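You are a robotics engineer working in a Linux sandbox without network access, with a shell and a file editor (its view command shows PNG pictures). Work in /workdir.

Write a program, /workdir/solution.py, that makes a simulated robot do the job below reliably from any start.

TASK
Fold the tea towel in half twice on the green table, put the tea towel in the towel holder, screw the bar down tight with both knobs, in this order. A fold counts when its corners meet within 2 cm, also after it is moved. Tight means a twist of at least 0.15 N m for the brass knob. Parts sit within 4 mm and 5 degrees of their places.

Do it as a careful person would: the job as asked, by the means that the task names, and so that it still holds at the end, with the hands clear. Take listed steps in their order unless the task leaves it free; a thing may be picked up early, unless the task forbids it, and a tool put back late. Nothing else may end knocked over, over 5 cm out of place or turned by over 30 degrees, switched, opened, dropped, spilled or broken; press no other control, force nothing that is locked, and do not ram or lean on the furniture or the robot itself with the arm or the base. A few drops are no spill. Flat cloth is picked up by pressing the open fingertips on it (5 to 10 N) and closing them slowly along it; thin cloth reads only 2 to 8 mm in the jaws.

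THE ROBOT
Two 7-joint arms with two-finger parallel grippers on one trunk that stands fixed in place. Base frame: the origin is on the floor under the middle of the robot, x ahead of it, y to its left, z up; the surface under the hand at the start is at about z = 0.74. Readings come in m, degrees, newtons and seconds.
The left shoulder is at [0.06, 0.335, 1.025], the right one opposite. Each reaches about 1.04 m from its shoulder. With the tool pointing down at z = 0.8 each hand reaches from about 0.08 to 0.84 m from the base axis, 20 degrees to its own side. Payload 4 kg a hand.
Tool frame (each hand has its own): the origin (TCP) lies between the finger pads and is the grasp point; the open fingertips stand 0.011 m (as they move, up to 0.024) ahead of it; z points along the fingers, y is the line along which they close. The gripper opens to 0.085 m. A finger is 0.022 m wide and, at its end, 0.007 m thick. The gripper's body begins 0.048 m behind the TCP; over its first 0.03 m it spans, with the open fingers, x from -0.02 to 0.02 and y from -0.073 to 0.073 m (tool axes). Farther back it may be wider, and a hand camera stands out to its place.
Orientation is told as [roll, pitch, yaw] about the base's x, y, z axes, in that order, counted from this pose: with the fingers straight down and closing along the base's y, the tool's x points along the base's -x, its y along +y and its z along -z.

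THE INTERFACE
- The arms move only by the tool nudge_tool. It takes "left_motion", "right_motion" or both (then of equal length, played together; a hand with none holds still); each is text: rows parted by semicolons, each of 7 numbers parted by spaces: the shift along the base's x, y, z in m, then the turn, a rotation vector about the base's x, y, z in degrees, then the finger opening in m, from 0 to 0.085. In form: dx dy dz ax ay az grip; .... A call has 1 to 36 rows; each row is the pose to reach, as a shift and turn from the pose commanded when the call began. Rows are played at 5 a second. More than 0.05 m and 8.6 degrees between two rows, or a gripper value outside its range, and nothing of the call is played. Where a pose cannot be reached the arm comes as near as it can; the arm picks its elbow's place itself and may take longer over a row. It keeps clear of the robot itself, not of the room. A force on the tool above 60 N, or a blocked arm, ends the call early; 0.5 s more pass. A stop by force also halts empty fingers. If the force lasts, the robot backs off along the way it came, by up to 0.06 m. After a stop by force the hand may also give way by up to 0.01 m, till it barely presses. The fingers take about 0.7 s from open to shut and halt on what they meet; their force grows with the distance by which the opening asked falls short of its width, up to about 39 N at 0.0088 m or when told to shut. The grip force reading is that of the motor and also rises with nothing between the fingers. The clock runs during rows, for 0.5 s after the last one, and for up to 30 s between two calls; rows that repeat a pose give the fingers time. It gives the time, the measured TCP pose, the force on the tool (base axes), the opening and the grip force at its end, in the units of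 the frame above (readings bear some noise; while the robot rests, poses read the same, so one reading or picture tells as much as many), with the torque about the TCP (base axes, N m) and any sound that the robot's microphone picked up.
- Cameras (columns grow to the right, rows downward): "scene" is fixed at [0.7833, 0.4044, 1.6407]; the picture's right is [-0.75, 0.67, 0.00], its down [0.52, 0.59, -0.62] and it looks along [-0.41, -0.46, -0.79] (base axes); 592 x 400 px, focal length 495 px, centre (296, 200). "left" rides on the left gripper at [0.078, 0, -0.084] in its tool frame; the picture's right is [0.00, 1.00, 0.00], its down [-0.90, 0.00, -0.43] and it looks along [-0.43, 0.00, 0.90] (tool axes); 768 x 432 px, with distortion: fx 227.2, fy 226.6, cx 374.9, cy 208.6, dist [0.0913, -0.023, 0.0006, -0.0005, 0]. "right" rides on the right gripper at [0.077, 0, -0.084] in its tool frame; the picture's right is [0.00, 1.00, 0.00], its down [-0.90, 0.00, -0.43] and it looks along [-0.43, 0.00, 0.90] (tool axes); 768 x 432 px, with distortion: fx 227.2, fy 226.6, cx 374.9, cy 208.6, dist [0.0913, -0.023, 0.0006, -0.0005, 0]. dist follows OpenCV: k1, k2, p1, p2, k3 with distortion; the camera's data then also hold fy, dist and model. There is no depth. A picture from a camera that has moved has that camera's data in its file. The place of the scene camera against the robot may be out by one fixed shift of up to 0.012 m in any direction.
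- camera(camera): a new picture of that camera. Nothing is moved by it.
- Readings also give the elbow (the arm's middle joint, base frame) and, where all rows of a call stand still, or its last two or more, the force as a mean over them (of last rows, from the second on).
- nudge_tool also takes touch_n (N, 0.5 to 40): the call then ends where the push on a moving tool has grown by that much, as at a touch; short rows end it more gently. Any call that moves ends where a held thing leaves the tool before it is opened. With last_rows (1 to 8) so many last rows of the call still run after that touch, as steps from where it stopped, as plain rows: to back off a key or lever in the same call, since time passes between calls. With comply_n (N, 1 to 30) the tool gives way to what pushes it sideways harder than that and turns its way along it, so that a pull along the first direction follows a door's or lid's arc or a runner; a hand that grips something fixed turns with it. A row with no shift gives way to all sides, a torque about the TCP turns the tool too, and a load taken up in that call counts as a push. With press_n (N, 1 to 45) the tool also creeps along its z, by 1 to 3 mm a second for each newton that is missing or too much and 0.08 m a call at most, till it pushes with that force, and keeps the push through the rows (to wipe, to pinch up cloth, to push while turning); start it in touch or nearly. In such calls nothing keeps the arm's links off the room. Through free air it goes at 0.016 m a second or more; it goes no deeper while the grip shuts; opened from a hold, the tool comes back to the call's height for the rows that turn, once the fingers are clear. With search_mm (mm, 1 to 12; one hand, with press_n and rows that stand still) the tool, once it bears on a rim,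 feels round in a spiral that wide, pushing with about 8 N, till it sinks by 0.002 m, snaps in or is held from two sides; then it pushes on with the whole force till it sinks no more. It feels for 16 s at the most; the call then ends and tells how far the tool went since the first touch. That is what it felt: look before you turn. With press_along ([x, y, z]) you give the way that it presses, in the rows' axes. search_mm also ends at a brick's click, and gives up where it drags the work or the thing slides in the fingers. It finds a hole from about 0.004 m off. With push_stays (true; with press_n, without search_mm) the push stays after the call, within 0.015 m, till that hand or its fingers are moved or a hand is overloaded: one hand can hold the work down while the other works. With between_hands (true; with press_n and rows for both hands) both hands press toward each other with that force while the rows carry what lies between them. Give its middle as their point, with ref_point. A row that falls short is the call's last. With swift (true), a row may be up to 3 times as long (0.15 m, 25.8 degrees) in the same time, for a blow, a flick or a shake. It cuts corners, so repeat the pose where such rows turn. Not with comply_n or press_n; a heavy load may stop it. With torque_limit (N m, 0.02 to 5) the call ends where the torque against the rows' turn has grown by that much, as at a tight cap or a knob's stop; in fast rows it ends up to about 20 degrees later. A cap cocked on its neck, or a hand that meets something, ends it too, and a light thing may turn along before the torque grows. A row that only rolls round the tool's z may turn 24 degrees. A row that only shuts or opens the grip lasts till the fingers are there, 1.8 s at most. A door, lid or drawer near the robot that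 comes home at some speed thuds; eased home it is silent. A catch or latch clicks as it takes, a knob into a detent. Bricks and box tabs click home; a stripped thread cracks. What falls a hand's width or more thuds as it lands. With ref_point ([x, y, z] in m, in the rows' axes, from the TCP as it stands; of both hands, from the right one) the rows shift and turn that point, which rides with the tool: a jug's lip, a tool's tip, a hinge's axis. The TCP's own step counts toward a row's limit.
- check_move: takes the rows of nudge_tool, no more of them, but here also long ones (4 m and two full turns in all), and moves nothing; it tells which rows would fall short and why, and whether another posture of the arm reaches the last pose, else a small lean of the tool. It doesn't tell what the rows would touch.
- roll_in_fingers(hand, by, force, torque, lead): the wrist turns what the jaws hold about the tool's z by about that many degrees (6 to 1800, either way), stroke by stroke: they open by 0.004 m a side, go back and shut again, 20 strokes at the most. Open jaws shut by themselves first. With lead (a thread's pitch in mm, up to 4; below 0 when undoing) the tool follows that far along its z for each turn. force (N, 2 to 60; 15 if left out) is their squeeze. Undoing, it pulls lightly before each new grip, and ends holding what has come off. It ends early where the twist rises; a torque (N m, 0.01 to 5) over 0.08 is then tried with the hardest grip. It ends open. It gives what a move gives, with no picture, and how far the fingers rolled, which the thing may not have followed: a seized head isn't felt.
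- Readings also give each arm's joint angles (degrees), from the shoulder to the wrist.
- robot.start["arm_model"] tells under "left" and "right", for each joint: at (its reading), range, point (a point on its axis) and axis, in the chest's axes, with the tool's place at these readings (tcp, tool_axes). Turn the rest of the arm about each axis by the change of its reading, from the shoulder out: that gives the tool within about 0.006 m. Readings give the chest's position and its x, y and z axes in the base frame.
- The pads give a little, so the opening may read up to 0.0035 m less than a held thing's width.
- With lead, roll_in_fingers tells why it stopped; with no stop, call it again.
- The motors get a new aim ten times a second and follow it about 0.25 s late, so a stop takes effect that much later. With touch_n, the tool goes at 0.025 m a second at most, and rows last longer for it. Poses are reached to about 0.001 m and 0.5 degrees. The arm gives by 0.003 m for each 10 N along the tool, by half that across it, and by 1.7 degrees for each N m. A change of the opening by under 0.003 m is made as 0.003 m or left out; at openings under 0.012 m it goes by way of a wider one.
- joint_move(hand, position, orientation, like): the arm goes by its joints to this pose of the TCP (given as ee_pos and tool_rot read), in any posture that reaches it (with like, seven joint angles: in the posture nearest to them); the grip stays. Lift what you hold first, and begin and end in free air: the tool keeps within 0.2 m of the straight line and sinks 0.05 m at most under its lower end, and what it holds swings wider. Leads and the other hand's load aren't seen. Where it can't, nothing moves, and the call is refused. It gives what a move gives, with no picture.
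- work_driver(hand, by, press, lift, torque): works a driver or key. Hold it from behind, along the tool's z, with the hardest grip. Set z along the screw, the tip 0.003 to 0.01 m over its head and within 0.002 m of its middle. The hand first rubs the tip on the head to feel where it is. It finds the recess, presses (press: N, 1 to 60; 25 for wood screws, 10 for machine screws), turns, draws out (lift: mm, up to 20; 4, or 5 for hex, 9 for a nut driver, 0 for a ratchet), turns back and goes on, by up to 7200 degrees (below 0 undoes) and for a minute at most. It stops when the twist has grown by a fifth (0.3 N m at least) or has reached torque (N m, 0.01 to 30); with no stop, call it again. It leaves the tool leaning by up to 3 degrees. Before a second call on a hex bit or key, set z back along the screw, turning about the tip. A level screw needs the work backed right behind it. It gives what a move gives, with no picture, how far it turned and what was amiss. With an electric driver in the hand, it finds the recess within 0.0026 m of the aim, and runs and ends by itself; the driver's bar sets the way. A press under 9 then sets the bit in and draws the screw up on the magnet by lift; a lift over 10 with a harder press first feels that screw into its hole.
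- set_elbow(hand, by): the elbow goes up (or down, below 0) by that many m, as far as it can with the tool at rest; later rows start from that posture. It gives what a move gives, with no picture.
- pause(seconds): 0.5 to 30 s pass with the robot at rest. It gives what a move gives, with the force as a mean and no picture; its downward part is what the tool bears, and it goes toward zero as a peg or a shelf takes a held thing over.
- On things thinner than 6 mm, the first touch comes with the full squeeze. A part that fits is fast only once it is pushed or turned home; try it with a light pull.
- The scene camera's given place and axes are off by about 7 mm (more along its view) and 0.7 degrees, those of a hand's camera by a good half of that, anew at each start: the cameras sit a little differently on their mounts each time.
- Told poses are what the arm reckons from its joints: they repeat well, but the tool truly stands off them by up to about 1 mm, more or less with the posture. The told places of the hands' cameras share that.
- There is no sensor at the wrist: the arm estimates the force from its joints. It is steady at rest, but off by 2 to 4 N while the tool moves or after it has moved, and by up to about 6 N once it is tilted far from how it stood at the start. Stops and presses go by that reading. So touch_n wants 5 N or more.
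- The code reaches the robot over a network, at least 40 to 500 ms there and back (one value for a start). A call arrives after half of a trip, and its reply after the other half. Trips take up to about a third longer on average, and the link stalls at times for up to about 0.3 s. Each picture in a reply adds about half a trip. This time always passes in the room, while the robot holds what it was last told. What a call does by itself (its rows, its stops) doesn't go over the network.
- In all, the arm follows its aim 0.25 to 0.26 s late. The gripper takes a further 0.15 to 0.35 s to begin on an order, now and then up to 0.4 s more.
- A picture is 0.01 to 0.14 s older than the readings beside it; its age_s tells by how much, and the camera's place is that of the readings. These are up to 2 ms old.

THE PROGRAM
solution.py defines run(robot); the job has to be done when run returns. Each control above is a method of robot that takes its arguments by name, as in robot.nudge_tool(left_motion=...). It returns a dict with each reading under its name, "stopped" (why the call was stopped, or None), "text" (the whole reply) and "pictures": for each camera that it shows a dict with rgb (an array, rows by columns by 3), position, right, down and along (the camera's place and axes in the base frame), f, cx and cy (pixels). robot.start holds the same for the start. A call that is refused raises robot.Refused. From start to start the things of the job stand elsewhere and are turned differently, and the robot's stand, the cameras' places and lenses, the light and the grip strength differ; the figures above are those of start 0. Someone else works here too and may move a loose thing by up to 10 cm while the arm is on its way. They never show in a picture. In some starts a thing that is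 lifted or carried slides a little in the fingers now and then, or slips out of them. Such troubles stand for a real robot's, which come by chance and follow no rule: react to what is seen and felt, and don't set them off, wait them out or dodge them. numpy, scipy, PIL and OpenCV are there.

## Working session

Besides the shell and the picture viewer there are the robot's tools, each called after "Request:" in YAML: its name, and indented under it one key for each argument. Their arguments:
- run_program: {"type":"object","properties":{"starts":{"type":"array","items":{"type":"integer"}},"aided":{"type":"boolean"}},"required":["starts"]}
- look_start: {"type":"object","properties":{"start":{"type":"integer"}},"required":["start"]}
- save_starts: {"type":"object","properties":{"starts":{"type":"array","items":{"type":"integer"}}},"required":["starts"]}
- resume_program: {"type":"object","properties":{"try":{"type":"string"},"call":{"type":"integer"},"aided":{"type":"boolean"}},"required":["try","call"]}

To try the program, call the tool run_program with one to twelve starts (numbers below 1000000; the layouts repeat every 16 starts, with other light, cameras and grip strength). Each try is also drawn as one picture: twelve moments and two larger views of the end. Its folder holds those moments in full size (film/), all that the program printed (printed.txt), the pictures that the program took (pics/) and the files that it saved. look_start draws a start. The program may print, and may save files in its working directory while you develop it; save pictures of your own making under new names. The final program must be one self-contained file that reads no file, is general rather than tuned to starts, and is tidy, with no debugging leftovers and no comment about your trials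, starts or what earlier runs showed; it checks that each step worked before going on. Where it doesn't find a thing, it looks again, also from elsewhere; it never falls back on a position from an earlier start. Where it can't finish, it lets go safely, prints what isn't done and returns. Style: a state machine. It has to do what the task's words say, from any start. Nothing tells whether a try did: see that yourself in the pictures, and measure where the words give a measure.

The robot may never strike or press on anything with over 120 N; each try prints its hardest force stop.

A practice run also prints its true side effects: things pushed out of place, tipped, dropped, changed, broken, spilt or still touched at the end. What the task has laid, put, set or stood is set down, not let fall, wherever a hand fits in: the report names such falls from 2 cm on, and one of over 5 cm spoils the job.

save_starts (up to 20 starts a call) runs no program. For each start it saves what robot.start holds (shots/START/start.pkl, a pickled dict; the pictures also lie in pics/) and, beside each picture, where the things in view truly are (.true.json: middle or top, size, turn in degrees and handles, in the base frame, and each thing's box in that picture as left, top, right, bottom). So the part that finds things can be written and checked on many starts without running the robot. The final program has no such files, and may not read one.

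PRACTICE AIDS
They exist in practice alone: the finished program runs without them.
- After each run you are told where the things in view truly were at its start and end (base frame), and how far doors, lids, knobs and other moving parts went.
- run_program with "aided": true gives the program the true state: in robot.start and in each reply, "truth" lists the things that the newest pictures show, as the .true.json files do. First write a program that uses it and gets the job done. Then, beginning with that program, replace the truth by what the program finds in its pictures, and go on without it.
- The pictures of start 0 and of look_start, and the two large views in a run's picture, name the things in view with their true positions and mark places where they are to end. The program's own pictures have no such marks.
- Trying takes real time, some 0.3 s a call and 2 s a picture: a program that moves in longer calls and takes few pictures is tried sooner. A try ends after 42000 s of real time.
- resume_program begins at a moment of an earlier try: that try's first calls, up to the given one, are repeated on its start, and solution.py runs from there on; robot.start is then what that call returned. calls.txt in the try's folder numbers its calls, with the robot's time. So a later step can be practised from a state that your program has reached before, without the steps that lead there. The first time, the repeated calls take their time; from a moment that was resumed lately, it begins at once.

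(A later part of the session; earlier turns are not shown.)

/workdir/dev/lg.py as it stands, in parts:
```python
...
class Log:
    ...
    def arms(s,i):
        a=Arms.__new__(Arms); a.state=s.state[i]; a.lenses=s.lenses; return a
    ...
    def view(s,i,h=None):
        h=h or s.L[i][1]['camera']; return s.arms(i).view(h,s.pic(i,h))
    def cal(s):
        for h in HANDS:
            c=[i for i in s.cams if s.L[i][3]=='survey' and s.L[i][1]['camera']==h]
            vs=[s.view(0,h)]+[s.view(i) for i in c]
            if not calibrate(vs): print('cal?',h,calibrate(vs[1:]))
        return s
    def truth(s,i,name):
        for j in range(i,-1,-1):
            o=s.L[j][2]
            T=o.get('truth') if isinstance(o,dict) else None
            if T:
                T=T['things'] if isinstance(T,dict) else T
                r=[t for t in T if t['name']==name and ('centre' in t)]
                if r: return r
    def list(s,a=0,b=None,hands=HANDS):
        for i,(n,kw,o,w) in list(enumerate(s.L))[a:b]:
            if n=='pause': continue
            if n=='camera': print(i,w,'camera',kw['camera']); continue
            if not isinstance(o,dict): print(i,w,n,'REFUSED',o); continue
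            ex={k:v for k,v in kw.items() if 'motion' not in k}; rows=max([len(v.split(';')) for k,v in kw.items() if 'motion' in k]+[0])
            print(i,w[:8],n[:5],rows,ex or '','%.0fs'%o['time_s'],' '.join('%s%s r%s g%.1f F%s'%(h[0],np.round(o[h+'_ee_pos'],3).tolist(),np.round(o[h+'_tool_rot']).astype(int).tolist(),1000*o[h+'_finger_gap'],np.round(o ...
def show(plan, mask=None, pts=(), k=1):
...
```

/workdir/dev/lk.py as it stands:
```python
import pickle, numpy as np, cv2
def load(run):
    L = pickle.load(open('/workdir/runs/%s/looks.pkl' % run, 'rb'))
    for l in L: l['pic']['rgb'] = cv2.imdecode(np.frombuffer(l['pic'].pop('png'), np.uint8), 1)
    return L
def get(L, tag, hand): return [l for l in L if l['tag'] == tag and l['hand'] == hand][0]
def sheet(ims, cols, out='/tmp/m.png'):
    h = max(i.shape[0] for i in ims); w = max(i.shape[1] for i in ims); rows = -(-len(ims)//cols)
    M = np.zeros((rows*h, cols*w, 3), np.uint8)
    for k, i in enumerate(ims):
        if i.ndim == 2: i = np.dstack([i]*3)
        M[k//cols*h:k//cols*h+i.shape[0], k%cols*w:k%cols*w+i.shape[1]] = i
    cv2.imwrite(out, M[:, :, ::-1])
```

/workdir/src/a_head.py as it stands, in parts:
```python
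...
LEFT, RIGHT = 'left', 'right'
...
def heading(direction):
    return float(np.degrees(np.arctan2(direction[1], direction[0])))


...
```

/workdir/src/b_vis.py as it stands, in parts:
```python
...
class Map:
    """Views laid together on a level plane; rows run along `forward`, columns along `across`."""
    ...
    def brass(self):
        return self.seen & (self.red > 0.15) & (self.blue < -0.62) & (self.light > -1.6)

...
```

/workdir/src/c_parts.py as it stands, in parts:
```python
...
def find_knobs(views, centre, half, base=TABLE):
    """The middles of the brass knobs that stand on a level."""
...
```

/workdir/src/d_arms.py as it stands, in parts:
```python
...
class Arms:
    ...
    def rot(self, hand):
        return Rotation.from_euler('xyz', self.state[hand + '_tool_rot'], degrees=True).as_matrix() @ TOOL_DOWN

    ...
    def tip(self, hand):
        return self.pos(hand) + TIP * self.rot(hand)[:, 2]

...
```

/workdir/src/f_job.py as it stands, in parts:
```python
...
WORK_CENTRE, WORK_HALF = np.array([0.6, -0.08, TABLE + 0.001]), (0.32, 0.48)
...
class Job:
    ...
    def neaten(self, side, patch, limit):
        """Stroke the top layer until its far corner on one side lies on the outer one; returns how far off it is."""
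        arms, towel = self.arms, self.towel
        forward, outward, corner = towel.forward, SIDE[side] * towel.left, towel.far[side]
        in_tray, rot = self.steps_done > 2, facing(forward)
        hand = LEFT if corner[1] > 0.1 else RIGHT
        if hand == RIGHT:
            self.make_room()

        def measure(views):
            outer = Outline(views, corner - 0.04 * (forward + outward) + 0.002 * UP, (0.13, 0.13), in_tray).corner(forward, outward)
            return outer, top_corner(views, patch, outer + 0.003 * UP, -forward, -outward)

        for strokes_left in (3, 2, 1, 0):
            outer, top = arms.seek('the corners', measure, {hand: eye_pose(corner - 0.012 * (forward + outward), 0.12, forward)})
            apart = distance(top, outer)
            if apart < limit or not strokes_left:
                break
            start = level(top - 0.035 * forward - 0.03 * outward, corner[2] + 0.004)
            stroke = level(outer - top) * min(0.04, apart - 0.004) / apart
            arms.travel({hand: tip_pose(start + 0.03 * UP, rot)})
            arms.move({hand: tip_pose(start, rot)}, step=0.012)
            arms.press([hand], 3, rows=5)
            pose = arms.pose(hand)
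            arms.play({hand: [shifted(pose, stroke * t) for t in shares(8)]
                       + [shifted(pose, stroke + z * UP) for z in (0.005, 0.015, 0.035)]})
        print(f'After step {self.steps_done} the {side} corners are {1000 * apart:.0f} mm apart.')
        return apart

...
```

View /tmp/m.png

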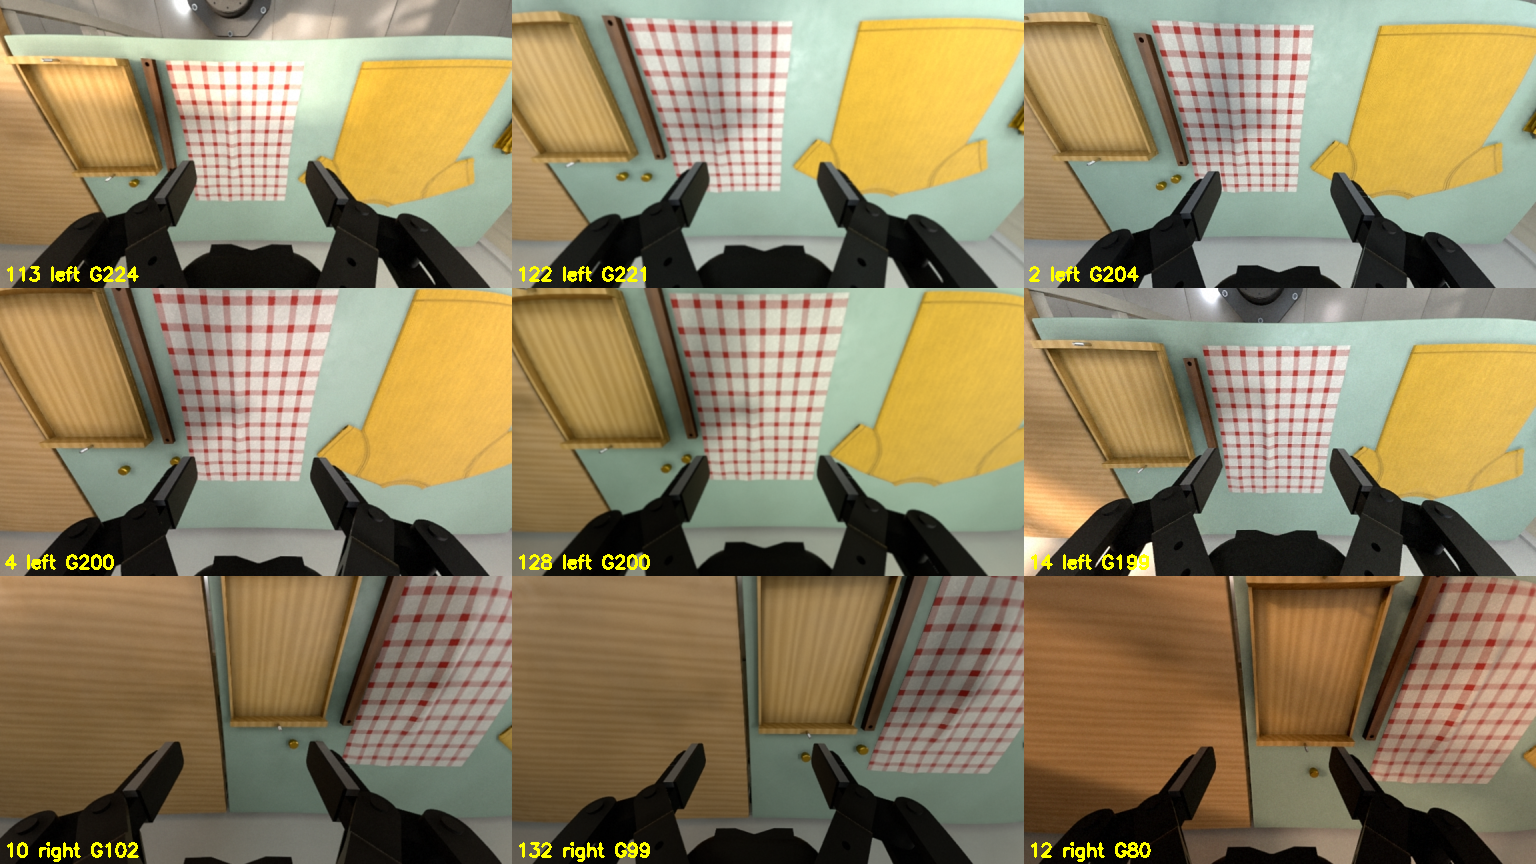

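```bash
cd /workdir; cat > /tmp/a.py <<'E'
exec(open('/workdir/dev/lg.py').read())
g=Log('024_start35'); g.list(244,283)
for i in (247,249,251,253,259,262,263,264,265): print(i,g.state[i]['left_joint angles'],g.state[i]['left_elbow'])
print(g.L[264][1],g.L[264][2]['text'][-300:])
g=Log('024_start12'); g.list(270,295)
E
python3 /tmp/a.py | cut -c1-260
```

```text
244 set_knob nudge 5  442s r[0.746,-0.096,0.768] r[0,0,180] g22.8 F[-2,0,0] 
245 set_knob nudge 3  443s r[0.733,-0.1,0.85] r[0,0,180] g22.8 F[-2,0,0] 
246 set_knob joint 0 {'hand': 'right', 'position': [0.733, -0.1002, 0.8496], 'orientation': [0.00017453301380434524, 0.09999984769118148, 90.00000015230859], 'like': [19.233143466855907, 35, 0, 80, 0, 65, -109.23314346685592]} 448s l[0.482,0.239,0.94] r[0,0,-1
247 set_knob nudge 9  451s r[0.372,-0.187,0.856] r[0,0,90] g22.8 F[-1,-1,0] 
248 set_knob nudge 12  455s l[0.65,-0.173,0.814] r[14,15,-178] g0.0 F[-3,-1,-1] 
249 set_knob nudge 4 {'touch_n': 6} 457s l[0.65,-0.174,0.803] r[14,15,-178] g0.0 F[-2,1,-2] stopped in row 4 (left hand): the force on the tool changed 
250 set_knob nudge 7 {'press_n': 12, 'press_along': [0, 0, -1], 'push_stays': True} 459s l[0.65,-0.174,0.803] r[14,15,-178] g0.0 F[-8,6,13] 
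251 set_knob nudge 1  460s r[0.373,-0.187,0.855] r[0,0,90] g22.8 F[-1,-1,0] 
253 set_knob camera right
254 set_knob nudge 5  463s r[0.372,-0.265,0.838] r[0,0,90] g22.8 F[-1,-1,1] 
255 set_knob nudge 4 {'touch_n': 5} 464s r[0.373,-0.264,0.831] r[0,0,90] g22.8 F[0,-1,0] stopped in row 3 (right hand): the force on the tool changed
256 set_knob nudge 7 {'press_n': 8, 'search_mm': 6} 468s r[0.374,-0.263,0.826] r[0,0,90] g22.8 F[0,-2,0] stopped in row 7 (right hand): it sank and bears again, or i
257 tighten_ roll_ 0 {'hand': 'right', 'by': 1800, 'lead': 1.0, 'force': 15, 'torque': 0.25} 529s l[0.65,-0.175,0.803] r[14,15,-178] g0.0 F[-7,5,12] r[0.374,-0.265,0.823] r[0,1,-41] g34.7 F[-1,0,1] 
258 tighten_ roll_ 0 {'hand': 'right', 'by': 1800, 'lead': 1.0, 'force': 15, 'torque': 0.25} 601s l[0.65,-0.175,0.803] r[14,15,-178] g0.0 F[-7,5,12] r[0.374,-0.266,0.822] r[0,1,-41] g35.4 F[-1,0,-1] 
259 tighten_ roll_ 0 {'hand': 'right', 'by': 1800, 'lead': 1.0, 'force': 15, 'torque': 0.25} 670s l[0.651,-0.175,0.803] r[14,15,-178] g0.0 F[-6,5,12] r[0.373,-0.266,0.823] r[0,-1,119] g35.4 F[-1,0,0] the twist at the wrist rose to the torque asked for
260 tighten_ nudge 3  671s r[0.373,-0.266,0.823] r[0,-1,119] g35.4 F[-1,0,0] 
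261 tighten_ nudge 2  672s r[0.373,-0.265,0.855] r[0,-1,119] g35.4 F[0,0,0] 
262 tighten_ nudge 3  674s r[0.374,-0.266,0.855] r[0,-1,119] g0.0 F[0,0,0] 
263 tighten_ nudge 1  675s r[0.373,-0.266,0.85] r[0,-1,119] g0.0 F[0,-1,0] 
264 tighten_ nudge 4 {'touch_n': 6} 677s r[0.373,-0.266,0.836] r[0,-1,119] g0.0 F[0,0,1] stopped in row 4 (right hand): the force on the tool changed
265 tighten_ nudge 2  679s l[0.65,-0.175,0.838] r[14,15,-178] g0.0 F[-1,1,-2] r[0.374,-0.266,0.849] r[0,-1,119] g0.0 F[0,0,0] 
267 tighten_ nudge 1  680s l[0.65,-0.174,0.859] r[14,15,-178] g0.0 F[-1,1,-2] 
268 tighten_ nudge 1  681s r[0.374,-0.266,0.86] r[0,-1,119] g0.0 F[0,0,0] 
269 take_kno nudge 11  684s l[0.482,0.24,0.94] r[0,0,-180] g85.3 F[-3,0,-1] 
270 take_kno nudge 5  686s r[0.53,-0.242,0.96] r[0,0,90] g84.7 F[-2,-1,0] 
272 take_knob_off camera right
273 take_kno nudge 5  690s r[0.366,-0.186,0.854] r[0,0,90] g85.3 F[0,-2,1] 
275 take_knob_off camera right
276 take_kno nudge 7  694s r[0.649,-0.185,0.855] r[0,0,90] g85.3 F[-1,-1,0] 
278 take_knob_off camera right
279 take_kno nudge 12  698s l[0.648,-0.162,0.858] r[16,16,-179] g0.0 F[-25,36,10] 
281 take_kno nudge 1  700s r[0.66,-0.216,0.851] r[2,-3,89] g84.0 F[23,-36,-10] 
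282 take_kno nudge 10  704s l[0.486,0.227,0.923] r[-3,-1,-179] g85.3 F[0,0,0] 
247 [11.5, 22.8, -0.8, 98.5, 0.6, 58.6, -12.7] [0.221, 0.3031, 1.4132]
249 [40.5, 63.8, 0.5, 47.9, -0.9, 48.2, -40.2] [0.351, 0.089, 1.2099]
251 [40.3, 63.8, 0.2, 48.2, -0.9, 47.7, -39.6] [0.3509, 0.0898, 1.21]
253 [40.3, 63.8, 0.2, 48.1, -0.9, 47.7, -39.6] [0.3509, 0.0898, 1.21]
259 [40.3, 63.9, 0.3, 48.1, -0.9, 47.6, -39.5] [0.3509, 0.0898, 1.21]
262 [40.3, 63.9, 0.3, 48.1, -0.9, 47.6, -39.5] [0.3509, 0.0898, 1.21]
263 [40.3, 63.9, 0.3, 48.1, -0.9, 47.6, -39.5] [0.3509, 0.0898, 1.21]
264 [40.3, 63.9, 0.3, 48.1, -0.9, 47.6, -39.5] [0.3509, 0.0898, 1.21]
265 [40.4, 61.7, 0.4, 46.0, -0.9, 52.2, -39.7] [0.346, 0.0939, 1.2239]
{'right_motion': '0.00015 0.00000 -0.00485 0.01208 -0.02189 -0.00026 0.00000; 0.00031 0.00001 -0.00970 0.02416 -0.04377 -0.00052 0.00000; 0.00046 0.00001 -0.01455 0.03624 -0.06566 -0.00079 0.00000; 0.00061 0.00002 -0.01940 0.04833 -0.08754 -0.00105 0.00000', '
chest position: [-0.0005, 0.0002, 1.0248]
chest axes: [[1.0, 0.0, 0.0004], [0.0, 1.0, -0.0002], [-0.0004, 0.0002, 1.0]]
stopped in row 4 (right hand): the force on the tool changed by as much as was asked; the commanded pose now lies on the row's line, as far along as the tool got
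270 tighten_ nudge 1  663s r[0.372,-0.264,0.851] r[0,0,138] g0.0 F[1,1,1] 
271 tighten_ nudge 5 {'touch_n': 6} 664s r[0.373,-0.263,0.836] r[0,0,138] g0.0 F[1,0,2] stopped in row 5 (right hand): the force on the tool changed
272 tighten_ nudge 2  666s l[0.649,-0.174,0.84] r[13,15,-178] g0.0 F[-1,0,0] r[0.373,-0.264,0.85] r[0,0,138] g0.0 F[3,0,1] 
274 tighten_ nudge 1  668s l[0.649,-0.174,0.859] r[13,15,-178] g0.0 F[-1,-2,-1] 
275 tighten_ nudge 1  669s r[0.372,-0.264,0.86] r[0,0,138] g0.0 F[2,0,0] 
276 take_kno nudge 11  673s l[0.482,0.239,0.94] r[0,0,-180] g85.1 F[-1,0,1] 
277 take_kno joint 0 {'hand': 'right', 'position': [0.3726, -0.2636, 0.8597], 'orientation': [0.2564182226445013, 0.4407388547836405, 90.00054989992475], 'like': [12.866043028464384, 35, 0, 80, 0, 65, -102.8660430284644]} 677s l[0.482,0.239,0.94] r[0,0,-180] g
278 take_kno nudge 5  679s r[0.53,-0.242,0.96] r[0,0,90] g84.8 F[0,0,1] 
280 take_knob_off camera right
281 take_kno nudge 5  683s r[0.365,-0.189,0.855] r[0,0,90] g84.8 F[2,0,2] 
283 take_knob_off camera right
284 take_kno nudge 1  685s r[0.375,-0.186,0.855] r[0,0,90] g84.8 F[2,0,2] 
286 take_knob_off camera right
287 take_kno nudge 7  689s r[0.65,-0.187,0.855] r[0,0,90] g84.8 F[0,1,2] 
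289 take_knob_off camera right
290 take_kno nudge 12  694s l[0.654,-0.176,0.848] r[18,18,180] g0.0 F[-27,32,21] 
292 take_kno nudge 1  696s l[0.654,-0.173,0.854] r[18,18,180] g0.0 F[-24,32,15] 
293 take_kno nudge 1  697s r[0.663,-0.232,0.855] r[2,-2,89] g84.8 F[3,0,1] stopped in row 1 (right hand): the arm was blocked (hand on 
294 take_kno nudge 11  700s l[0.482,0.243,0.938] r[-1,0,-180] g84.8 F[-2,-2,1] 
```

```bash
cd /workdir; cat > /tmp/a.py <<'E'
exec(open('/workdir/dev/lg.py').read())
ims=[]
for run,lo in (('024_start33',-40),('024_start13',-40),('024_start13',330)):
    g=Log(run).cal(); n=len(g.L); lo=lo%n
    c=[i for i in g.cams if i>lo and g.state[i]['right_ee_pos'][2]>.95 and g.state[i]['right_ee_pos'][0]>.6][:5]
    print(run,[(t['centre'],t['tilt']) for t in g.truth(c[0],'brass knob')])
    for i in c[:4]:
        v=g.view(i); ks=find_knobs([v],WORK_CENTRE,WORK_HALF); print(i,v.place,np.round(ks,3).tolist())
        plan=Map([v],np.array([.65,-.17,.749]),(.15,.18)); ims.append(show(plan,plan.brass(),ks))
sheet(ims,4)
E
python3 /tmp/a.py | cut -c1-260
```

```text
024_start33 [([0.622, -0.076, 0.749], 0), ([0.373, -0.265, 0.803], 0)]
788 [ 0.7271 -0.3299  1.0776] []
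791 [ 0.6907 -0.2782  1.1183] [[0.314, -0.264, 0.749]]
810 [ 0.69   -0.2777  1.0484] []
813 [ 0.6111 -0.2776  1.0687] [[0.321, -0.264, 0.749]]
024_start13 [([0.62, -0.143, 0.751], 90), ([0.373, -0.265, 0.803], 0)]
649 [ 0.688  -0.2177  1.0796] []
652 [ 0.7237 -0.3294  1.0697] []
655 [ 0.6879 -0.2782  1.1094] [[0.316, -0.261, 0.749]]
671 [ 0.6879 -0.2783  1.04  ] []
024_start13 [([0.688, -0.224, 0.751], 90), ([0.706, -0.207, 0.749], 0)]
343 [ 0.6877 -0.2777  1.0399] []
346 [ 0.6083 -0.2776  1.0584] []
349 [ 0.6883 -0.2182  1.0803] []
352 [ 0.7229 -0.3287  1.0701] []
```

View /tmp/m.png

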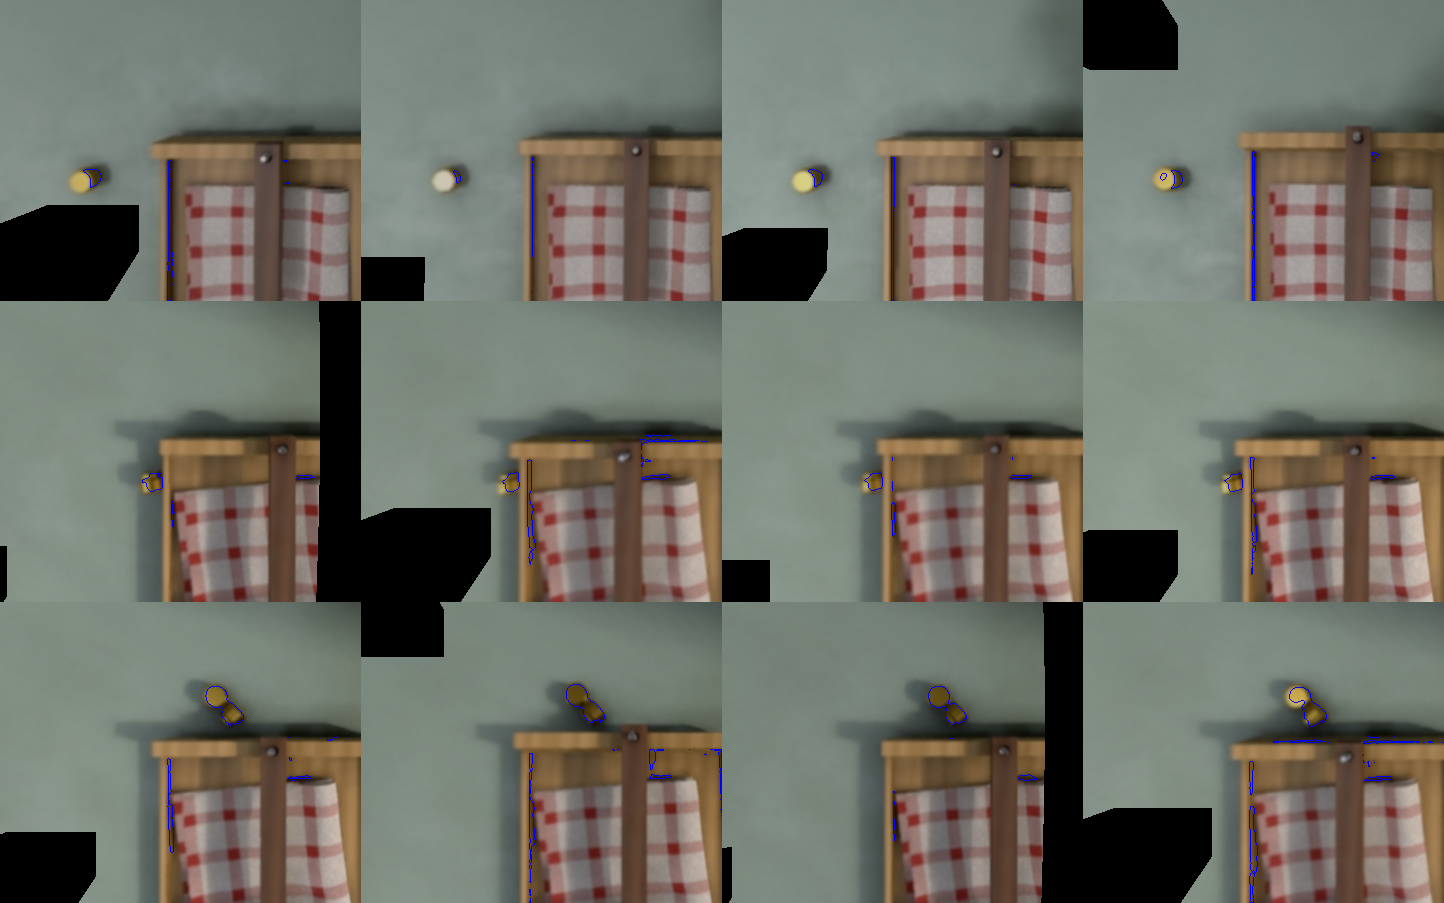

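```bash
cd /workdir; for s in 14 15 36 37 38; do echo "== $s"; sed -n '/>> lay_bar/,$p' runs/024_start$s/printed.txt | grep -v 'PARTS\|SAW \|^\.\.\.\|^>>\|TRUE\|went since\|sank and\|rolled\|strokes\|stops so far\|^  *\[' | sed 's/np.float64//g; s/, /,/g' | cut -c1-150 | uniq -c | sed 's/^ *//' | head -34; done; for s in 12 13 14 15 33 34 35 36 37 38 39; do echo "== $s"; sed '/>> lay_bar/,$d' runs/024_start$s/printed.txt | grep 'TRUE fold_twice\|TRUE stow\|TRUE check_stowed\|After step [23]\|^[a-z_]*: \|left_behind\|NOTE' | sed 's/np.float64//g; s/, /,/g; s/c1 \[[^]]*\]//; s/After step/AS/; s/the left corners are//; s/   TRUE//; s/top 0\./t/' | cut -c1-110 | tr '\n' '|'; echo; done
```

```text
== 14
1 lay_bar: TEST DROP
1    LIE 0 0 [([0.716,-0.17,0.749],0,83.0)]
1 set_knob: the knob has moved
1    LIE 0 0 [([0.76,-0.169,0.749],0,74.0)]
1 set_knob: TEST DROP
1    LIE 0 0 [([0.762,-0.221,0.749],0,83.0)]
1    NOTE 326 stopped: the twist at the wrist rose to the torque asked for
1    LIE 60 180 [([0.517,-0.228,0.763],61,144.0)]
1    LIE 90 -90 [([0.626,-0.076,0.751],90,0.0)]
1    LIE 0 0 [([0.619,-0.075,0.749],0,55.0)]
1 set_knob: TEST DROP
1    LIE 90 -160 [([0.727,-0.147,0.751],90,107.0)]
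1    LIE 0 0 [([0.622,-0.073,0.749],0,-167.0)]
1    NOTE 532 stopped: the twist at the wrist rose to the torque asked for
1 The job is done.
1 END t=1491 real=7113
== 15
1 lay_bar: TEST DROP
1    LIE 0 0 [([0.712,-0.113,0.749],0,101.0)]
1 set_knob: TEST DROP
1    LIE 0 0 [([0.736,-0.234,0.749],0,87.0)]
1    NOTE 290 stopped: the twist at the wrist rose to the torque asked for
1    LIE 180 0 [([0.691,-0.258,0.749],180,-46.0)]
1    LIE 90 0 [([0.626,-0.077,0.751],90,-87.0)]
1    LIE 0 0 [([0.624,-0.076,0.749],0,-126.0)]
1 set_knob: TEST DROP
1    LIE 90 140 [([0.75,-0.108,0.751],90,49.0)]
1    LIE 0 0 [([0.623,-0.075,0.749],0,-91.0)]
1    NOTE 486 stopped: the grip shut on nothing
1 tighten_knob: the knob is not down tight
1    LIE 90 20 [([0.779,-0.303,0.751],90,-70.0)]
1    LIE 0 0 [([0.621,-0.075,0.749],0,-18.0)]
1    NOTE 592 stopped: the twist at the wrist rose to the torque asked for
1 The job is done.
1 END t=1647 real=8381
== 36
1    NOTE 185 stopped in row 3 (right hand): the held thing left the tool; the commanded pose is now the measured one
1 lay_bar: stopped in row 3 (right hand): the held thing left the tool; the commanded pose is now the measured one
1 lay_bar: TEST DROP
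1    LIE 0 0 [([0.726,-0.111,0.749],0,80.0)]
1    NOTE 421 stopped in row 3 (right hand): the held thing left the tool; the commanded pose is now the measured one
1 set_knob: stopped in row 3 (right hand): the held thing left the tool; the commanded pose is now the measured one
1    LIE 0 0 [([0.754,-0.249,0.749],0,66.0)]
1 set_knob: TEST DROP
1    LIE 90 30 [([0.707,-0.268,0.751],90,-58.0)]
1    LIE 0 0 [([0.62,-0.076,0.749],0,-54.0)]
1    NOTE 538 stopped: the twist at the wrist rose to the torque asked for
1    LIE 90 -70 [([0.727,-0.131,0.751],90,16.0)]
1    LIE 0 0 [([0.618,-0.073,0.749],0,149.0)]
1    NOTE 623 stopped in row 9 (right hand): the held thing left the tool; the commanded pose is now the measured one
1 set_knob: stopped in row 9 (right hand): the held thing left the tool; the commanded pose is now the measured one
1    NOTE 625 stopped in row 1 (right hand): the held thing left the tool; the commanded pose is now the measured one
1 letting go: stopped in row 1 (right hand): the held thing left the tool; the commanded pose is now the measured one
1    LIE 180 0 [([0.691,-0.126,0.749],180,-1.0)]
1    NOTE 656 stopped in row 3 (right hand): the held thing left the tool; the commanded pose is now the measured one
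1 set_knob: stopped in row 3 (right hand): the held thing left the tool; the commanded pose is now the measured one
1    LIE 180 0 [([0.678,-0.15,0.749],180,-22.0)]
1    LIE 90 0 [([0.627,-0.077,0.751],90,-89.0)]
1    LIE 0 0 [([0.62,-0.076,0.749],0,-126.0)]
1    NOTE 779 stopped: the twist at the wrist rose to the torque asked for
1 The job is done.
1 END t=1638 real=7914
== 37
1    NOTE 167 stopped in row 3 (right hand): the held thing left the tool; the commanded pose is now the measured one
1 lay_bar: stopped in row 3 (right hand): the held thing left the tool; the commanded pose is now the measured one
1 lay_bar: TEST DROP
1    LIE 0 0 [([0.759,-0.148,0.749],0,118.0)]
1 set_knob: TEST DROP
1    LIE 0 0 [([0.72,-0.228,0.749],0,94.0)]
1    NOTE 322 stopped: the twist at the wrist rose to the torque asked for
1    LIE 180 0 [([0.531,-0.222,0.761],178,130.0)]
1    LIE 90 0 [([0.627,-0.072,0.751],90,-94.0)]
1    LIE 0 0 [([0.619,-0.073,0.749],0,-60.0)]
1 set_knob: TEST DROP
1    LIE 90 180 [([0.721,-0.128,0.751],90,-94.0)]
1    LIE 0 0 [([0.622,-0.075,0.749],0,127.0)]
1    NOTE 528 stopped: the twist at the wrist rose to the torque asked for
1 The job is done.
1 END t=1409 real=6913
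== 38
1 lay_bar: TEST DROP
1    LIE 0 0 [([0.758,-0.15,0.749],0,64.0)]
1 set_knob: TEST DROP
1    LIE 180 0 [([0.718,-0.181,0.749],180,-110.0)]
1    LIE 0 0 [([0.765,-0.226,0.749],0,62.0)]
1    NOTE 317 stopped: the twist at the wrist rose to the torque asked for
1    LIE 90 0 [([0.624,-0.08,0.751],90,-92.0)]
1    LIE 0 0 [([0.618,-0.077,0.749],0,-53.0)]
1 set_knob: TEST DROP
1    LIE 90 180 [([0.714,-0.164,0.751],90,-90.0)]
1    LIE 0 0 [([0.62,-0.077,0.749],0,53.0)]
1    NOTE 494 stopped: the twist at the wrist rose to the torque asked for
1 The job is done.
1 END t=1224 real=5771
== 12
   SAW left_behind 0.00097697225922509| fold_twice  rel [[2,-1,1],[5,0,6],[4,-9,7]] max 12 t761|AS 2  10 mm apart.| stow  rel [[2,-1,1],[6,-1,5],[8,-12,5]] max 15 t776|AS 3  10 mm apart.| check_stowed  rel [[2,-1,1],[6,-1,5],[8,-9,5]] max 13 t776|
== 13
   SAW left_behind -0.005874547774531979| fold_twice  rel [[1,0,2],[3,1,9],[-4,-7,13]] max 15 t759|AS 2  9 mm apart.| stow  rel [[1,0,2],[3,2,7],[-1,-12,6]] max 15 t77|AS 3  9 mm apart.| check_stowed  rel [[1,0,2],[3,2,6],[2,-8,6]] max 10 t77|
== 14
   SAW left_behind -0.0060061982591199485| fold_twice  rel [[1,0,2],[6,2,8],[1,-8,11]] max 14 t763|AS 2  12 mm apart.| stow  rel [[2,0,2],[6,0,6],[7,-12,6]] max 15 t775|AS 3  8 mm apart.| check_stowed  rel [[2,0,2],[6,0,5],[7,-6,6]] max 11 t776|
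== 15
   SAW left_behind -0.006916855735883214| fold_twice  rel [[-1,4,1],[1,6,7],[-4,-2,7]] max 9 t755|AS 2  11 mm apart.| stow  rel [[-3,2,1],[-4,3,7],[-15,-22,6]] max 27 t78|AS 3  10 mm apart.| check_stowed  rel [[-1,4,2],[-2,4,7],[-2,-6,14]] max 16 t778|
== 33
   SAW left_behind 3.228094784328417e-05| fold_twice  rel [[1,1,2],[3,5,6],[1,-3,7]] max 8 t761|AS 2  11 mm apart.| stow  rel [[1,1,2],[4,1,5],[5,-10,6]] max 13 t767|AS 3  9 mm apart.| check_stowed  rel [[1,1,2],[4,2,5],[4,-5,6]] max 9 t768|
== 34
   SAW left_behind -0.007971437692885507| fold_twice  rel [[0,1,2],[1,4,5],[-1,-6,6]] max 10 t758|AS 2  12 mm apart.| stow  rel [[1,0,2],[1,1,7],[-13,-28,-1]] max 33 t789|AS 3  9 mm apart.| check_stowed  rel [[2,0,10],[3,15,26],[6,3,18]] max 30 t776|
== 35
   SAW left_behind -0.006946176802287648| fold_twice  rel [[1,0,2],[7,1,7],[3,-8,15]] max 17 t76|AS 2  9 mm apart.| stow  rel [[0,0,2],[3,1,7],[-2,-14,14]] max 20 t783|AS 3  9 mm apart.| check_stowed  rel [[0,0,2],[4,1,7],[4,-7,12]] max 14 t779|
== 36
   SAW left_behind -0.0018717167748026286| fold_twice  rel [[10,-16,1],[14,7,5],[15,-13,16]] max 25 t763|AS 2  15 mm apart.| stow  rel [[15,-15,1],[15,4,12],[22,-17,4]] max 28 t774|AS 3  11 mm apart.| check_stowed  rel [[14,-13,2],[9,7,26],[16,1,7]] max 32 t775|
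== 37
   SAW left_behind -0.00996382555914223| fold_twice  rel [[1,0,2],[6,1,7],[4,-8,7]] max 11 t763|AS 2  11 mm apart.| stow  rel [[1,0,2],[5,1,5],[-4,-16,-4]] max 21 t775|AS 3  8 mm apart.| check_stowed  rel [[2,0,3],[5,2,6],[3,-6,3]] max 9 t773|
== 38
   SAW left_behind -0.007088955790543508| fold_twice  rel [[2,0,2],[6,3,5],[3,-6,6]] max 10 t759|AS 2  12 mm apart.| stow  rel [[3,0,1],[8,1,4],[9,-8,5]] max 13 t766|AS 3  10 mm apart.| check_stowed  rel [[3,0,1],[8,1,4],[9,-8,5]] max 13 t766|
== 39
   SAW left_behind -0.007949895054632158| fold_twice  rel [[0,1,2],[3,4,4],[-1,-5,6]] max 10 t757|AS 2  12 mm apart.| stow  rel [[0,0,2],[4,2,4],[1,-11,5]] max 13 t786|AS 3  9 mm apart.| check_stowed  rel [[0,0,2],[4,3,3],[3,-7,5]] max 10 t785|
```

```bash
cd /workdir; for s in 34 36; do echo "== $s"; sed '/>> lay_bar/,$d' runs/024_start$s/printed.txt | grep 'TRUE [fs]\|After step\|^[a-z_]*: \|PINCH\|NOTE' | sed 's/np.float64//g; s/, /,/g' | cut -c1-130; done
cat > /tmp/a.py <<'E'
exec(open('/workdir/dev/lg.py').read())
ims=[]
for run in ('024_start34','024_start36','024_start15'):
    g=Log(run).cal()
    c=[i for i in g.cams if g.L[i][3]=='check_stowed' and g.state[i]['right_ee_pos'][1]>-.21 and g.state[i]['right_ee_pos'][2]<.87 and abs(g.state[i]['right_tool_rot'][2])>170]
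    for i in (c+[None]*4)[:4]:
        if i is None: ims.append(np.zeros((361,361,3),np.uint8)); continue
        t=g.truth(i,'tea towel')[0]; C=np.array(t['own_corners'])
        plan=Map([g.view(i)],np.array([.585,-.19,.755]),(.06,.06),step=1/3000); ims.append(show(plan,None,C)); print(run,i,(1000*(C-[0,0,.748])).round().astype(int).tolist())
sheet(ims,4)
E
python3 /tmp/a.py | cut -c1-260
```

```text
== 34
   PINCH {'left': ([0.3651,0.202],2.5),'right': ([0.3674,-0.0395],2.5)}
   TRUE fold_once c1 [0.625,0.266,0.741] rel [[0,1,2],[2,-310,10],[0,-313,0]] max 314 top 0.754
After step 1 the left corners are 2 mm apart.
After step 1 the right corners are 2 mm apart.
   PINCH {'left': ([0.5962,-0.0473],7.6),'right': ([0.4331,-0.049],6.4)}
   TRUE fold_twice c1 [0.626,0.168,0.741] rel [[0,1,2],[1,4,5],[-1,-6,6]] max 10 top 0.758
After step 2 the left corners are 12 mm apart.
   PINCH {'right': ([0.4733,0.0139],2.0)}
   TRUE stow c1 [0.581,-0.163,0.756] rel [[1,0,2],[1,1,7],[-13,-28,-1]] max 33 top 0.789
After step 3 the left corners are 9 mm apart.
== 36
   PINCH {'left': ([0.3656,0.203],2.4),'right': ([0.3675,-0.042],2.4)}
   TRUE fold_once c1 [0.625,0.266,0.741] rel [[1,0,2],[0,-312,10],[-1,-313,0]] max 313 top 0.754
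After step 1 the left corners are 1 mm apart.
After step 1 the right corners are 3 mm apart.
   PINCH {'left': ([0.5922,-0.0465],8.1),'right': ([0.4321,-0.051],6.3)}
   TRUE fold_twice c1 [0.637,0.154,0.741] rel [[10,-16,1],[14,7,5],[15,-13,16]] max 25 top 0.763
After step 2 the left corners are 15 mm apart.
   PINCH {'right': ([0.4827,0.0335],7.2)}
   TRUE stow c1 [0.593,-0.167,0.749] rel [[15,-15,1],[15,4,12],[22,-17,4]] max 28 top 0.774
After step 3 the left corners are 11 mm apart.
cal? right True
024_start36 152 [[615, -184, 5], [593, -167, 1], [608, -182, 2], [608, -163, 13]]
024_start36 160 [[609, -166, 8], [593, -167, 1], [607, -180, 3], [602, -160, 27]]
024_start15 142 [[591, -173, 15], [593, -167, 1], [592, -163, 3], [591, -163, 8]]
```

View /tmp/m.png

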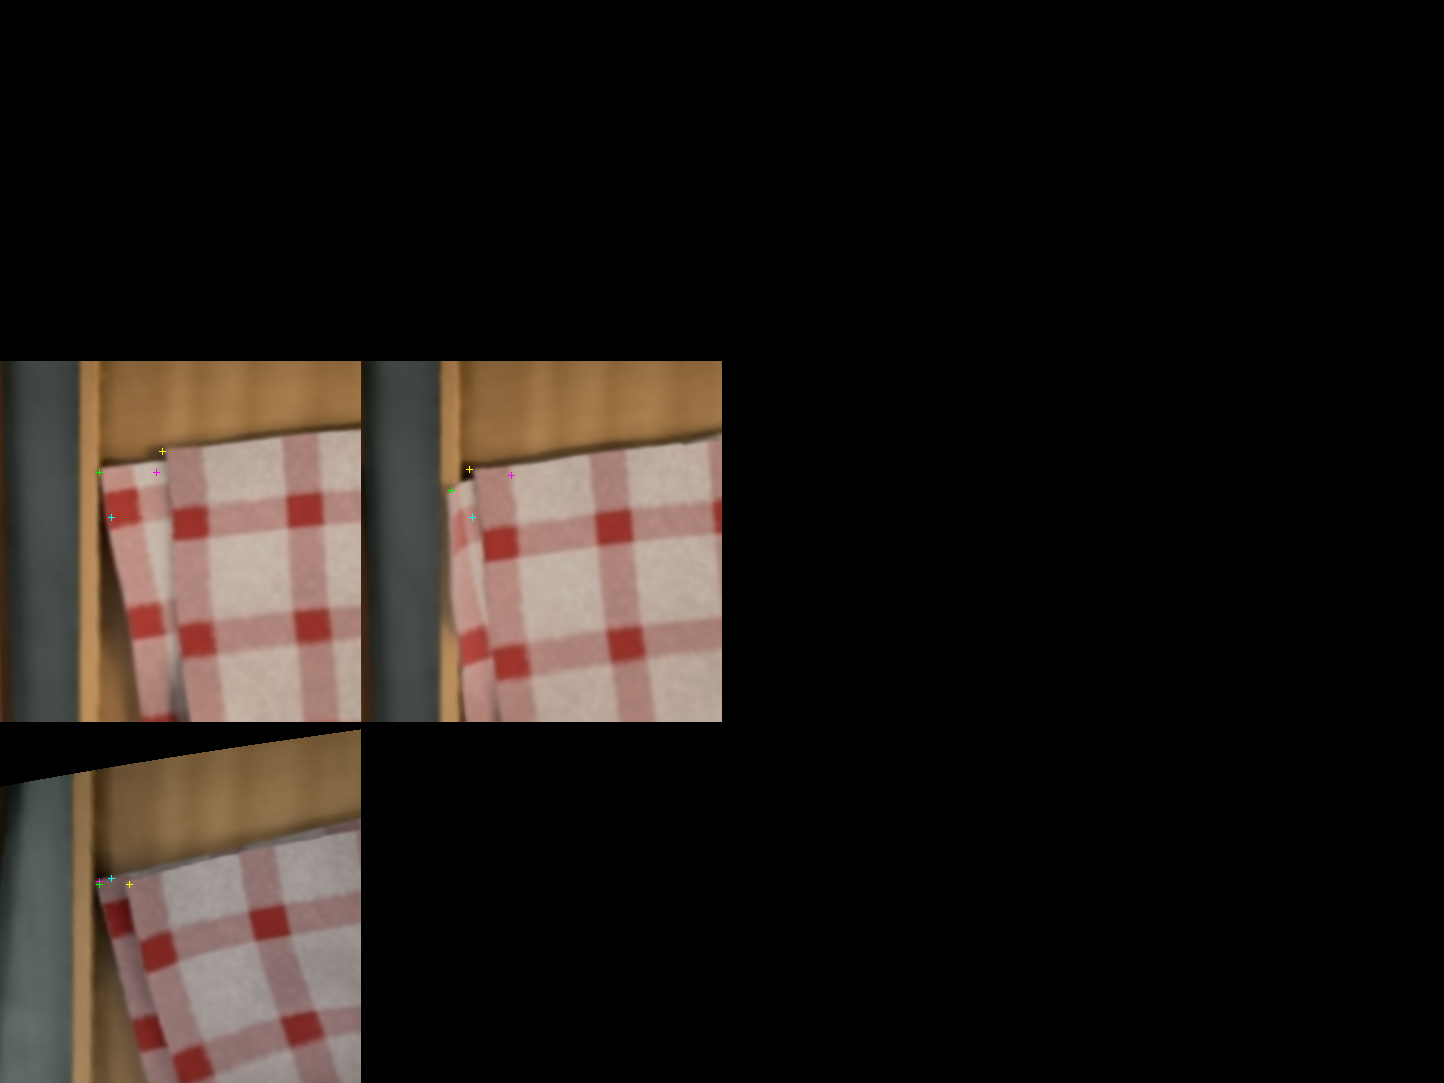

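```bash
cd /workdir; cat > /tmp/a.py <<'E'
exec(open('/workdir/dev/lg.py').read())
import glob
def st(t):
    C=np.array(t['corners']); C=C[np.argsort(-C[:,1])]; l=C[:2][np.argsort(C[:2,0])]; r=C[2:][np.argsort(C[2:,0])]
    o=np.array(t['own_corners'])
    return 'L%4.0f,%4.0f R%4.0f,%4.0f x%3.0f top%3.0f'%(*(1000*(l[:,1]+.265)),*(1000*(r[:,1]+.265)),1000*(o[1,0]-.515),1000*(o[0,1]-o[1,1]))
for r in sorted(glob.glob('runs/02[34]_*')):
    g=Log(r[5:]); c=[i for i in g.cams if g.L[i][3]=='stow' and g.L[i][1]['camera']==LEFT]
    if not c: continue
    last=max(i for i,l in enumerate(g.L) if l[3]=='stow'); out=[]
    for i in (c[0],c[-1],last-1,last):
        s=g.state[i]; out.append('(h%4.0f y%3.0f)'%(1000*(g.arms(i).tip(RIGHT)[1]+.265),heading(g.arms(i).rot(RIGHT)[:,1]*np.sign(g.arms(i).rot(RIGHT)[1,1]))-90)*(i!=last)+st(g.truth(i,'tea towel')[0]))
    print(r[5:8],r[14:],'g%.1f'%(1000*g.state[c[0]]['right_finger_gap']),' | '.join([out[0],out[1],out[2][:13]+' '+out[3]]))
E
python3 /tmp/a.py | cut -c1-260
```

```text
023 0 g4.5 (h 103 y -7)L 204, 262 R 101, 110 x 88 top -7 | (h -24 y-22)L  94, 116 R -17, -34 x 86 top-16 | (h -57 y-22)L L  71, 101 R -80, -54 x 81 top-12
023 1 g6.4 (h 103 y -7)L 209, 238 R  94,  85 x 88 top-11 | (h -12 y-14)L 106, 122 R -15, -33 x 96 top-16 | (h -47 y-20)L L  86,  98 R -71, -60 x 91 top-13
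023 10 g2.6 (h 102 y -7)L 209, 269 R  94, 120 x 64 top-26 | (h -32 y-22)L  92, 124 R -36, -23 x 85 top-23 | (h -69 y-22)L L  61,  98 R -73, -57 x 84 top-26
023 11 g6.4 (h 103 y -7)L 211, 231 R  94,  76 x 96 top -5 | (h -11 y-12)L 107, 112 R -13, -40 x101 top -8 | (h -42 y-14)L L  91,  94 R -66, -65 x 96 top-10
023 2 g6.0 (h 103 y -7)L 204, 240 R  90, 105 x 80 top-17 | (h -15 y-17)L  92, 133 R -21,   3 x 77 top-22 | (h -57 y-22)L L  66, 100 R -90, -52 x 72 top-19
023 3 g5.6 (h 104 y -7)L 221, 228 R  96,  67 x100 top  0 | (h -15 y -9)L 102, 113 R -19, -42 x 99 top -4 | (h -47 y-11)L L  81,  91 R -68, -71 x 99 top -5
023 4 g4.8 (h 104 y -7)L 209, 227 R  91,  71 x 98 top -5 | (h  -8 y-11)L 105, 110 R -14, -40 x101 top -8 | (h -39 y-11)L L  90,  90 R -64, -66 x 99 top-11
023 5 g4.8 (h 102 y -7)L 200, 236 R  95,  84 x 85 top -6 | (h -11 y-15)L 102, 111 R -12, -37 x 91 top -7 | (h -43 y-17)L L  86,  96 R -68, -59 x 85 top-12
023 6 g2.4 (h 102 y -7)L 208, 278 R  86, 125 x 55 top-29 | (h -36 y-22)L  94, 133 R -46, -25 x 79 top-32 | (h -81 y-22)L L  57,  96 R -98, -68 x 79 top-32
023 7 g4.3 (h 104 y -7)L 210, 243 R  96,  93 x 83 top -6 | (h -13 y-16)L 101, 124 R -12, -26 x 89 top-19 | (h -49 y-22)L L  76,  94 R -74, -62 x 88 top-11
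023 8 g4.3 (h 104 y -7)L 208, 235 R  95,  87 x 94 top-14 | (h -11 y-14)L 101, 114 R -14, -31 x 94 top-15 | (h -44 y-18)L L  82, 101 R -76, -57 x 88 top-17
023 9 g3.6 (h 104 y -7)L 211, 255 R  95, 101 x 74 top-25 | (h -23 y-18)L 100, 122 R   9, -35 x 95 top-25 | (h -61 y-22)L L  70,  94 R -83, -71 x 96 top-28
024 12 g4.3 (h 104 y -7)L 209, 225 R  96,  74 x 99 top-10 | (h  -7 y-10)L 106, 110 R -12, -38 x102 top -8 | (h -37 y-12)L L  97,  96 R -59, -63 x 95 top-12
024 13 g6.3 (h 104 y -7)L 205, 252 R 104,  97 x 76 top-11 | (h -14 y-20)L 102, 123 R  -2, -31 x 95 top-16 | (h -48 y-22)L L  83, 100 R -71, -58 x 92 top-12
024 14 g4.0 (h 103 y -7)L 205, 237 R  96,  85 x 90 top -7 | (h -13 y-15)L 103, 106 R -12, -41 x 96 top -7 | (h -42 y-15)L L  89,  95 R -65, -61 x 87 top-12
024 15 g2.5 (h 105 y -7)L 219, 273 R  94, 115 x 71 top-20 | (h -34 y-21)L  98, 128 R -41, -20 x 87 top-21 | (h -74 y-22)L L  66, 100 R -89, -52 x 78 top-22
024 33 g4.0 (h 103 y -7)L 204, 229 R  90,  75 x 99 top -3 | (h -10 y-13)L 103, 105 R -10, -46 x100 top -5 | (h -39 y-13)L L  88,  88 R -66, -72 x 98 top-10
024 34 g2.0 (h 105 y -7)L 218, 279 R  83, 129 x 61 top-25 | (h -33 y-22)L  96, 145 R -48,  -6 x 74 top-27 | (h -80 y-22)L L  62, 103 R -94, -50 x 66 top-28
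024 35 g4.4 (h 104 y -7)L 205, 251 R 109,  96 x 75 top-12 | (h -18 y-19)L 100, 123 R  -2, -28 x 89 top-17 | (h -55 y-22)L L  78, 101 R -80, -57 x 80 top-14
024 36 g4.8 (h 103 y -7)L 212, 267 R  98, 114 x 77 top -7 | (h -30 y-22)L  80, 119 R -25, -36 x 80 top-11 | (h -58 y-22)L L  59, 102 R -82, -53 x 78 top-17
024 37 g5.6 (h 105 y -7)L 196, 253 R  93, 151 x 72 top-21 | (h -10 y-22)L 101, 127 R -11,   7 x 84 top-23 | (h -46 y-22)L L  78, 103 R -78, -50 x 78 top-16
024 38 g4.8 (h 103 y -7)L 214, 235 R  91,  78 x 92 top -5 | (h -16 y-12)L 102, 109 R -20, -41 x 95 top -6 | (h -48 y-13)L L  77,  92 R -73, -68 x 93 top -8
024 39 g5.3 (h 104 y -7)L 204, 240 R  95,  92 x 89 top -7 | (h -12 y-16)L 100, 119 R -16, -27 x 91 top-12 | (h -47 y-21)L L  83,  98 R -74, -58 x 84 top-11
```

```bash
cd /workdir; grep -n "STOW_" /tmp/src_019/f_job.py | head -3; ls runs | sed 's/_start.*//' | uniq -c | tr '\n' ' '; echo; for r in 014 015 016 017 018 019; do for d in runs/${r}_*; do echo -n "${d#runs/} "; grep -h '^variant' $d/printed.txt | cut -c1-100| tr '\n' ' '; grep -h 'TRUE stow' $d/printed.txt | head -1 | sed 's/, /,/g; s/   TRUE stow//' | tr '\n' ' '; echo; done; done | grep c1 | cut -c1-190
```

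```text
12:STOW_DEPTH, STOW_SHARE, STOW_YAW = 0.030, 0.44, -3.0
193:        crease = towel.near[RIGHT] + STOW_SHARE * (towel.far[RIGHT] - towel.near[RIGHT])
202:        FOUR_LAYERS.take(arms, {RIGHT: edge}, {RIGHT: STOW_DEPTH}, towel.left, {RIGHT: rot}, base)
      1 002       1 003       4 004       6 005       6 006      12 007      12 008      12 009      12 010       4 011      12 012      12 013      12 014      12 015       1 016      12 017       1 018      12 019       1 020       1 021       1 022      12 023      12 024 
017_start0 variant 0  c1 [0.59,-0.164,0.749] rel [[3,0,2],[5,1,6],[-1,-22,7]] max 24 top 0.772 
017_start1 variant 1  c1 [0.597,-0.164,0.749] rel [[3,0,2],[6,1,7],[3,-11,7]] max 13 top 0.776 
017_start10 variant 10  c1 [0.643,0.083,0.741] rel [[3,-3,1],[-1,-1,14],[-141,-267,48]] max 306 top 0.813 
017_start3 variant 3  c1 [0.594,-0.167,0.749] rel [[3,0,1],[5,2,7],[7,-15,5]] max 17 top 0.783 
017_start4 variant 4  c1 [0.598,-0.164,0.749] rel [[4,0,2],[9,1,8],[11,-27,5]] max 30 top 0.772 
017_start6 variant 6  c1 [0.582,-0.167,0.749] rel [[3,1,2],[8,2,6],[5,-11,6]] max 13 top 0.779 
017_start7 variant 7  c1 [0.584,-0.16,0.765] rel [[3,-1,2],[10,0,4],[15,-11,-6]] max 20 top 0.769 
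017_start9 variant 9  c1 [0.603,-0.168,0.749] rel [[3,0,2],[6,1,8],[-1,-20,7]] max 22 top 0.781 
019_start0 variant 0  c1 [0.633,0.168,0.741] rel [[1,1,2],[4,0,2],[-125,-181,0]] max 222 top 0.782 
019_start1 variant 1  c1 [0.635,0.105,0.741] rel [[4,-2,1],[-2,-22,21],[-95,-280,86]] max 308 top 0.827 
019_start3 variant 3  c1 [0.612,-0.184,0.749] rel [[2,3,2],[3,5,6],[-23,-27,5]] max 41 top 0.787 
019_start4 variant 4  c1 [0.626,-0.179,0.749] rel [[0,4,2],[-3,-16,14],[-108,-161,8]] max 197 top 0.789 
019_start6 variant 6  c1 [0.61,-0.179,0.749] rel [[0,2,2],[2,-14,17],[2,-17,16]] max 24 top 0.766 
019_start7 variant 7  c1 [0.637,0.171,0.741] rel [[3,0,2],[5,-10,21],[-130,-172,1]] max 217 top 0.779 
019_start9 variant 9  c1 [0.625,0.179,0.741] rel [[-2,3,1],[-5,-12,15],[-119,-184,0]] max 221 top 0.781 
```

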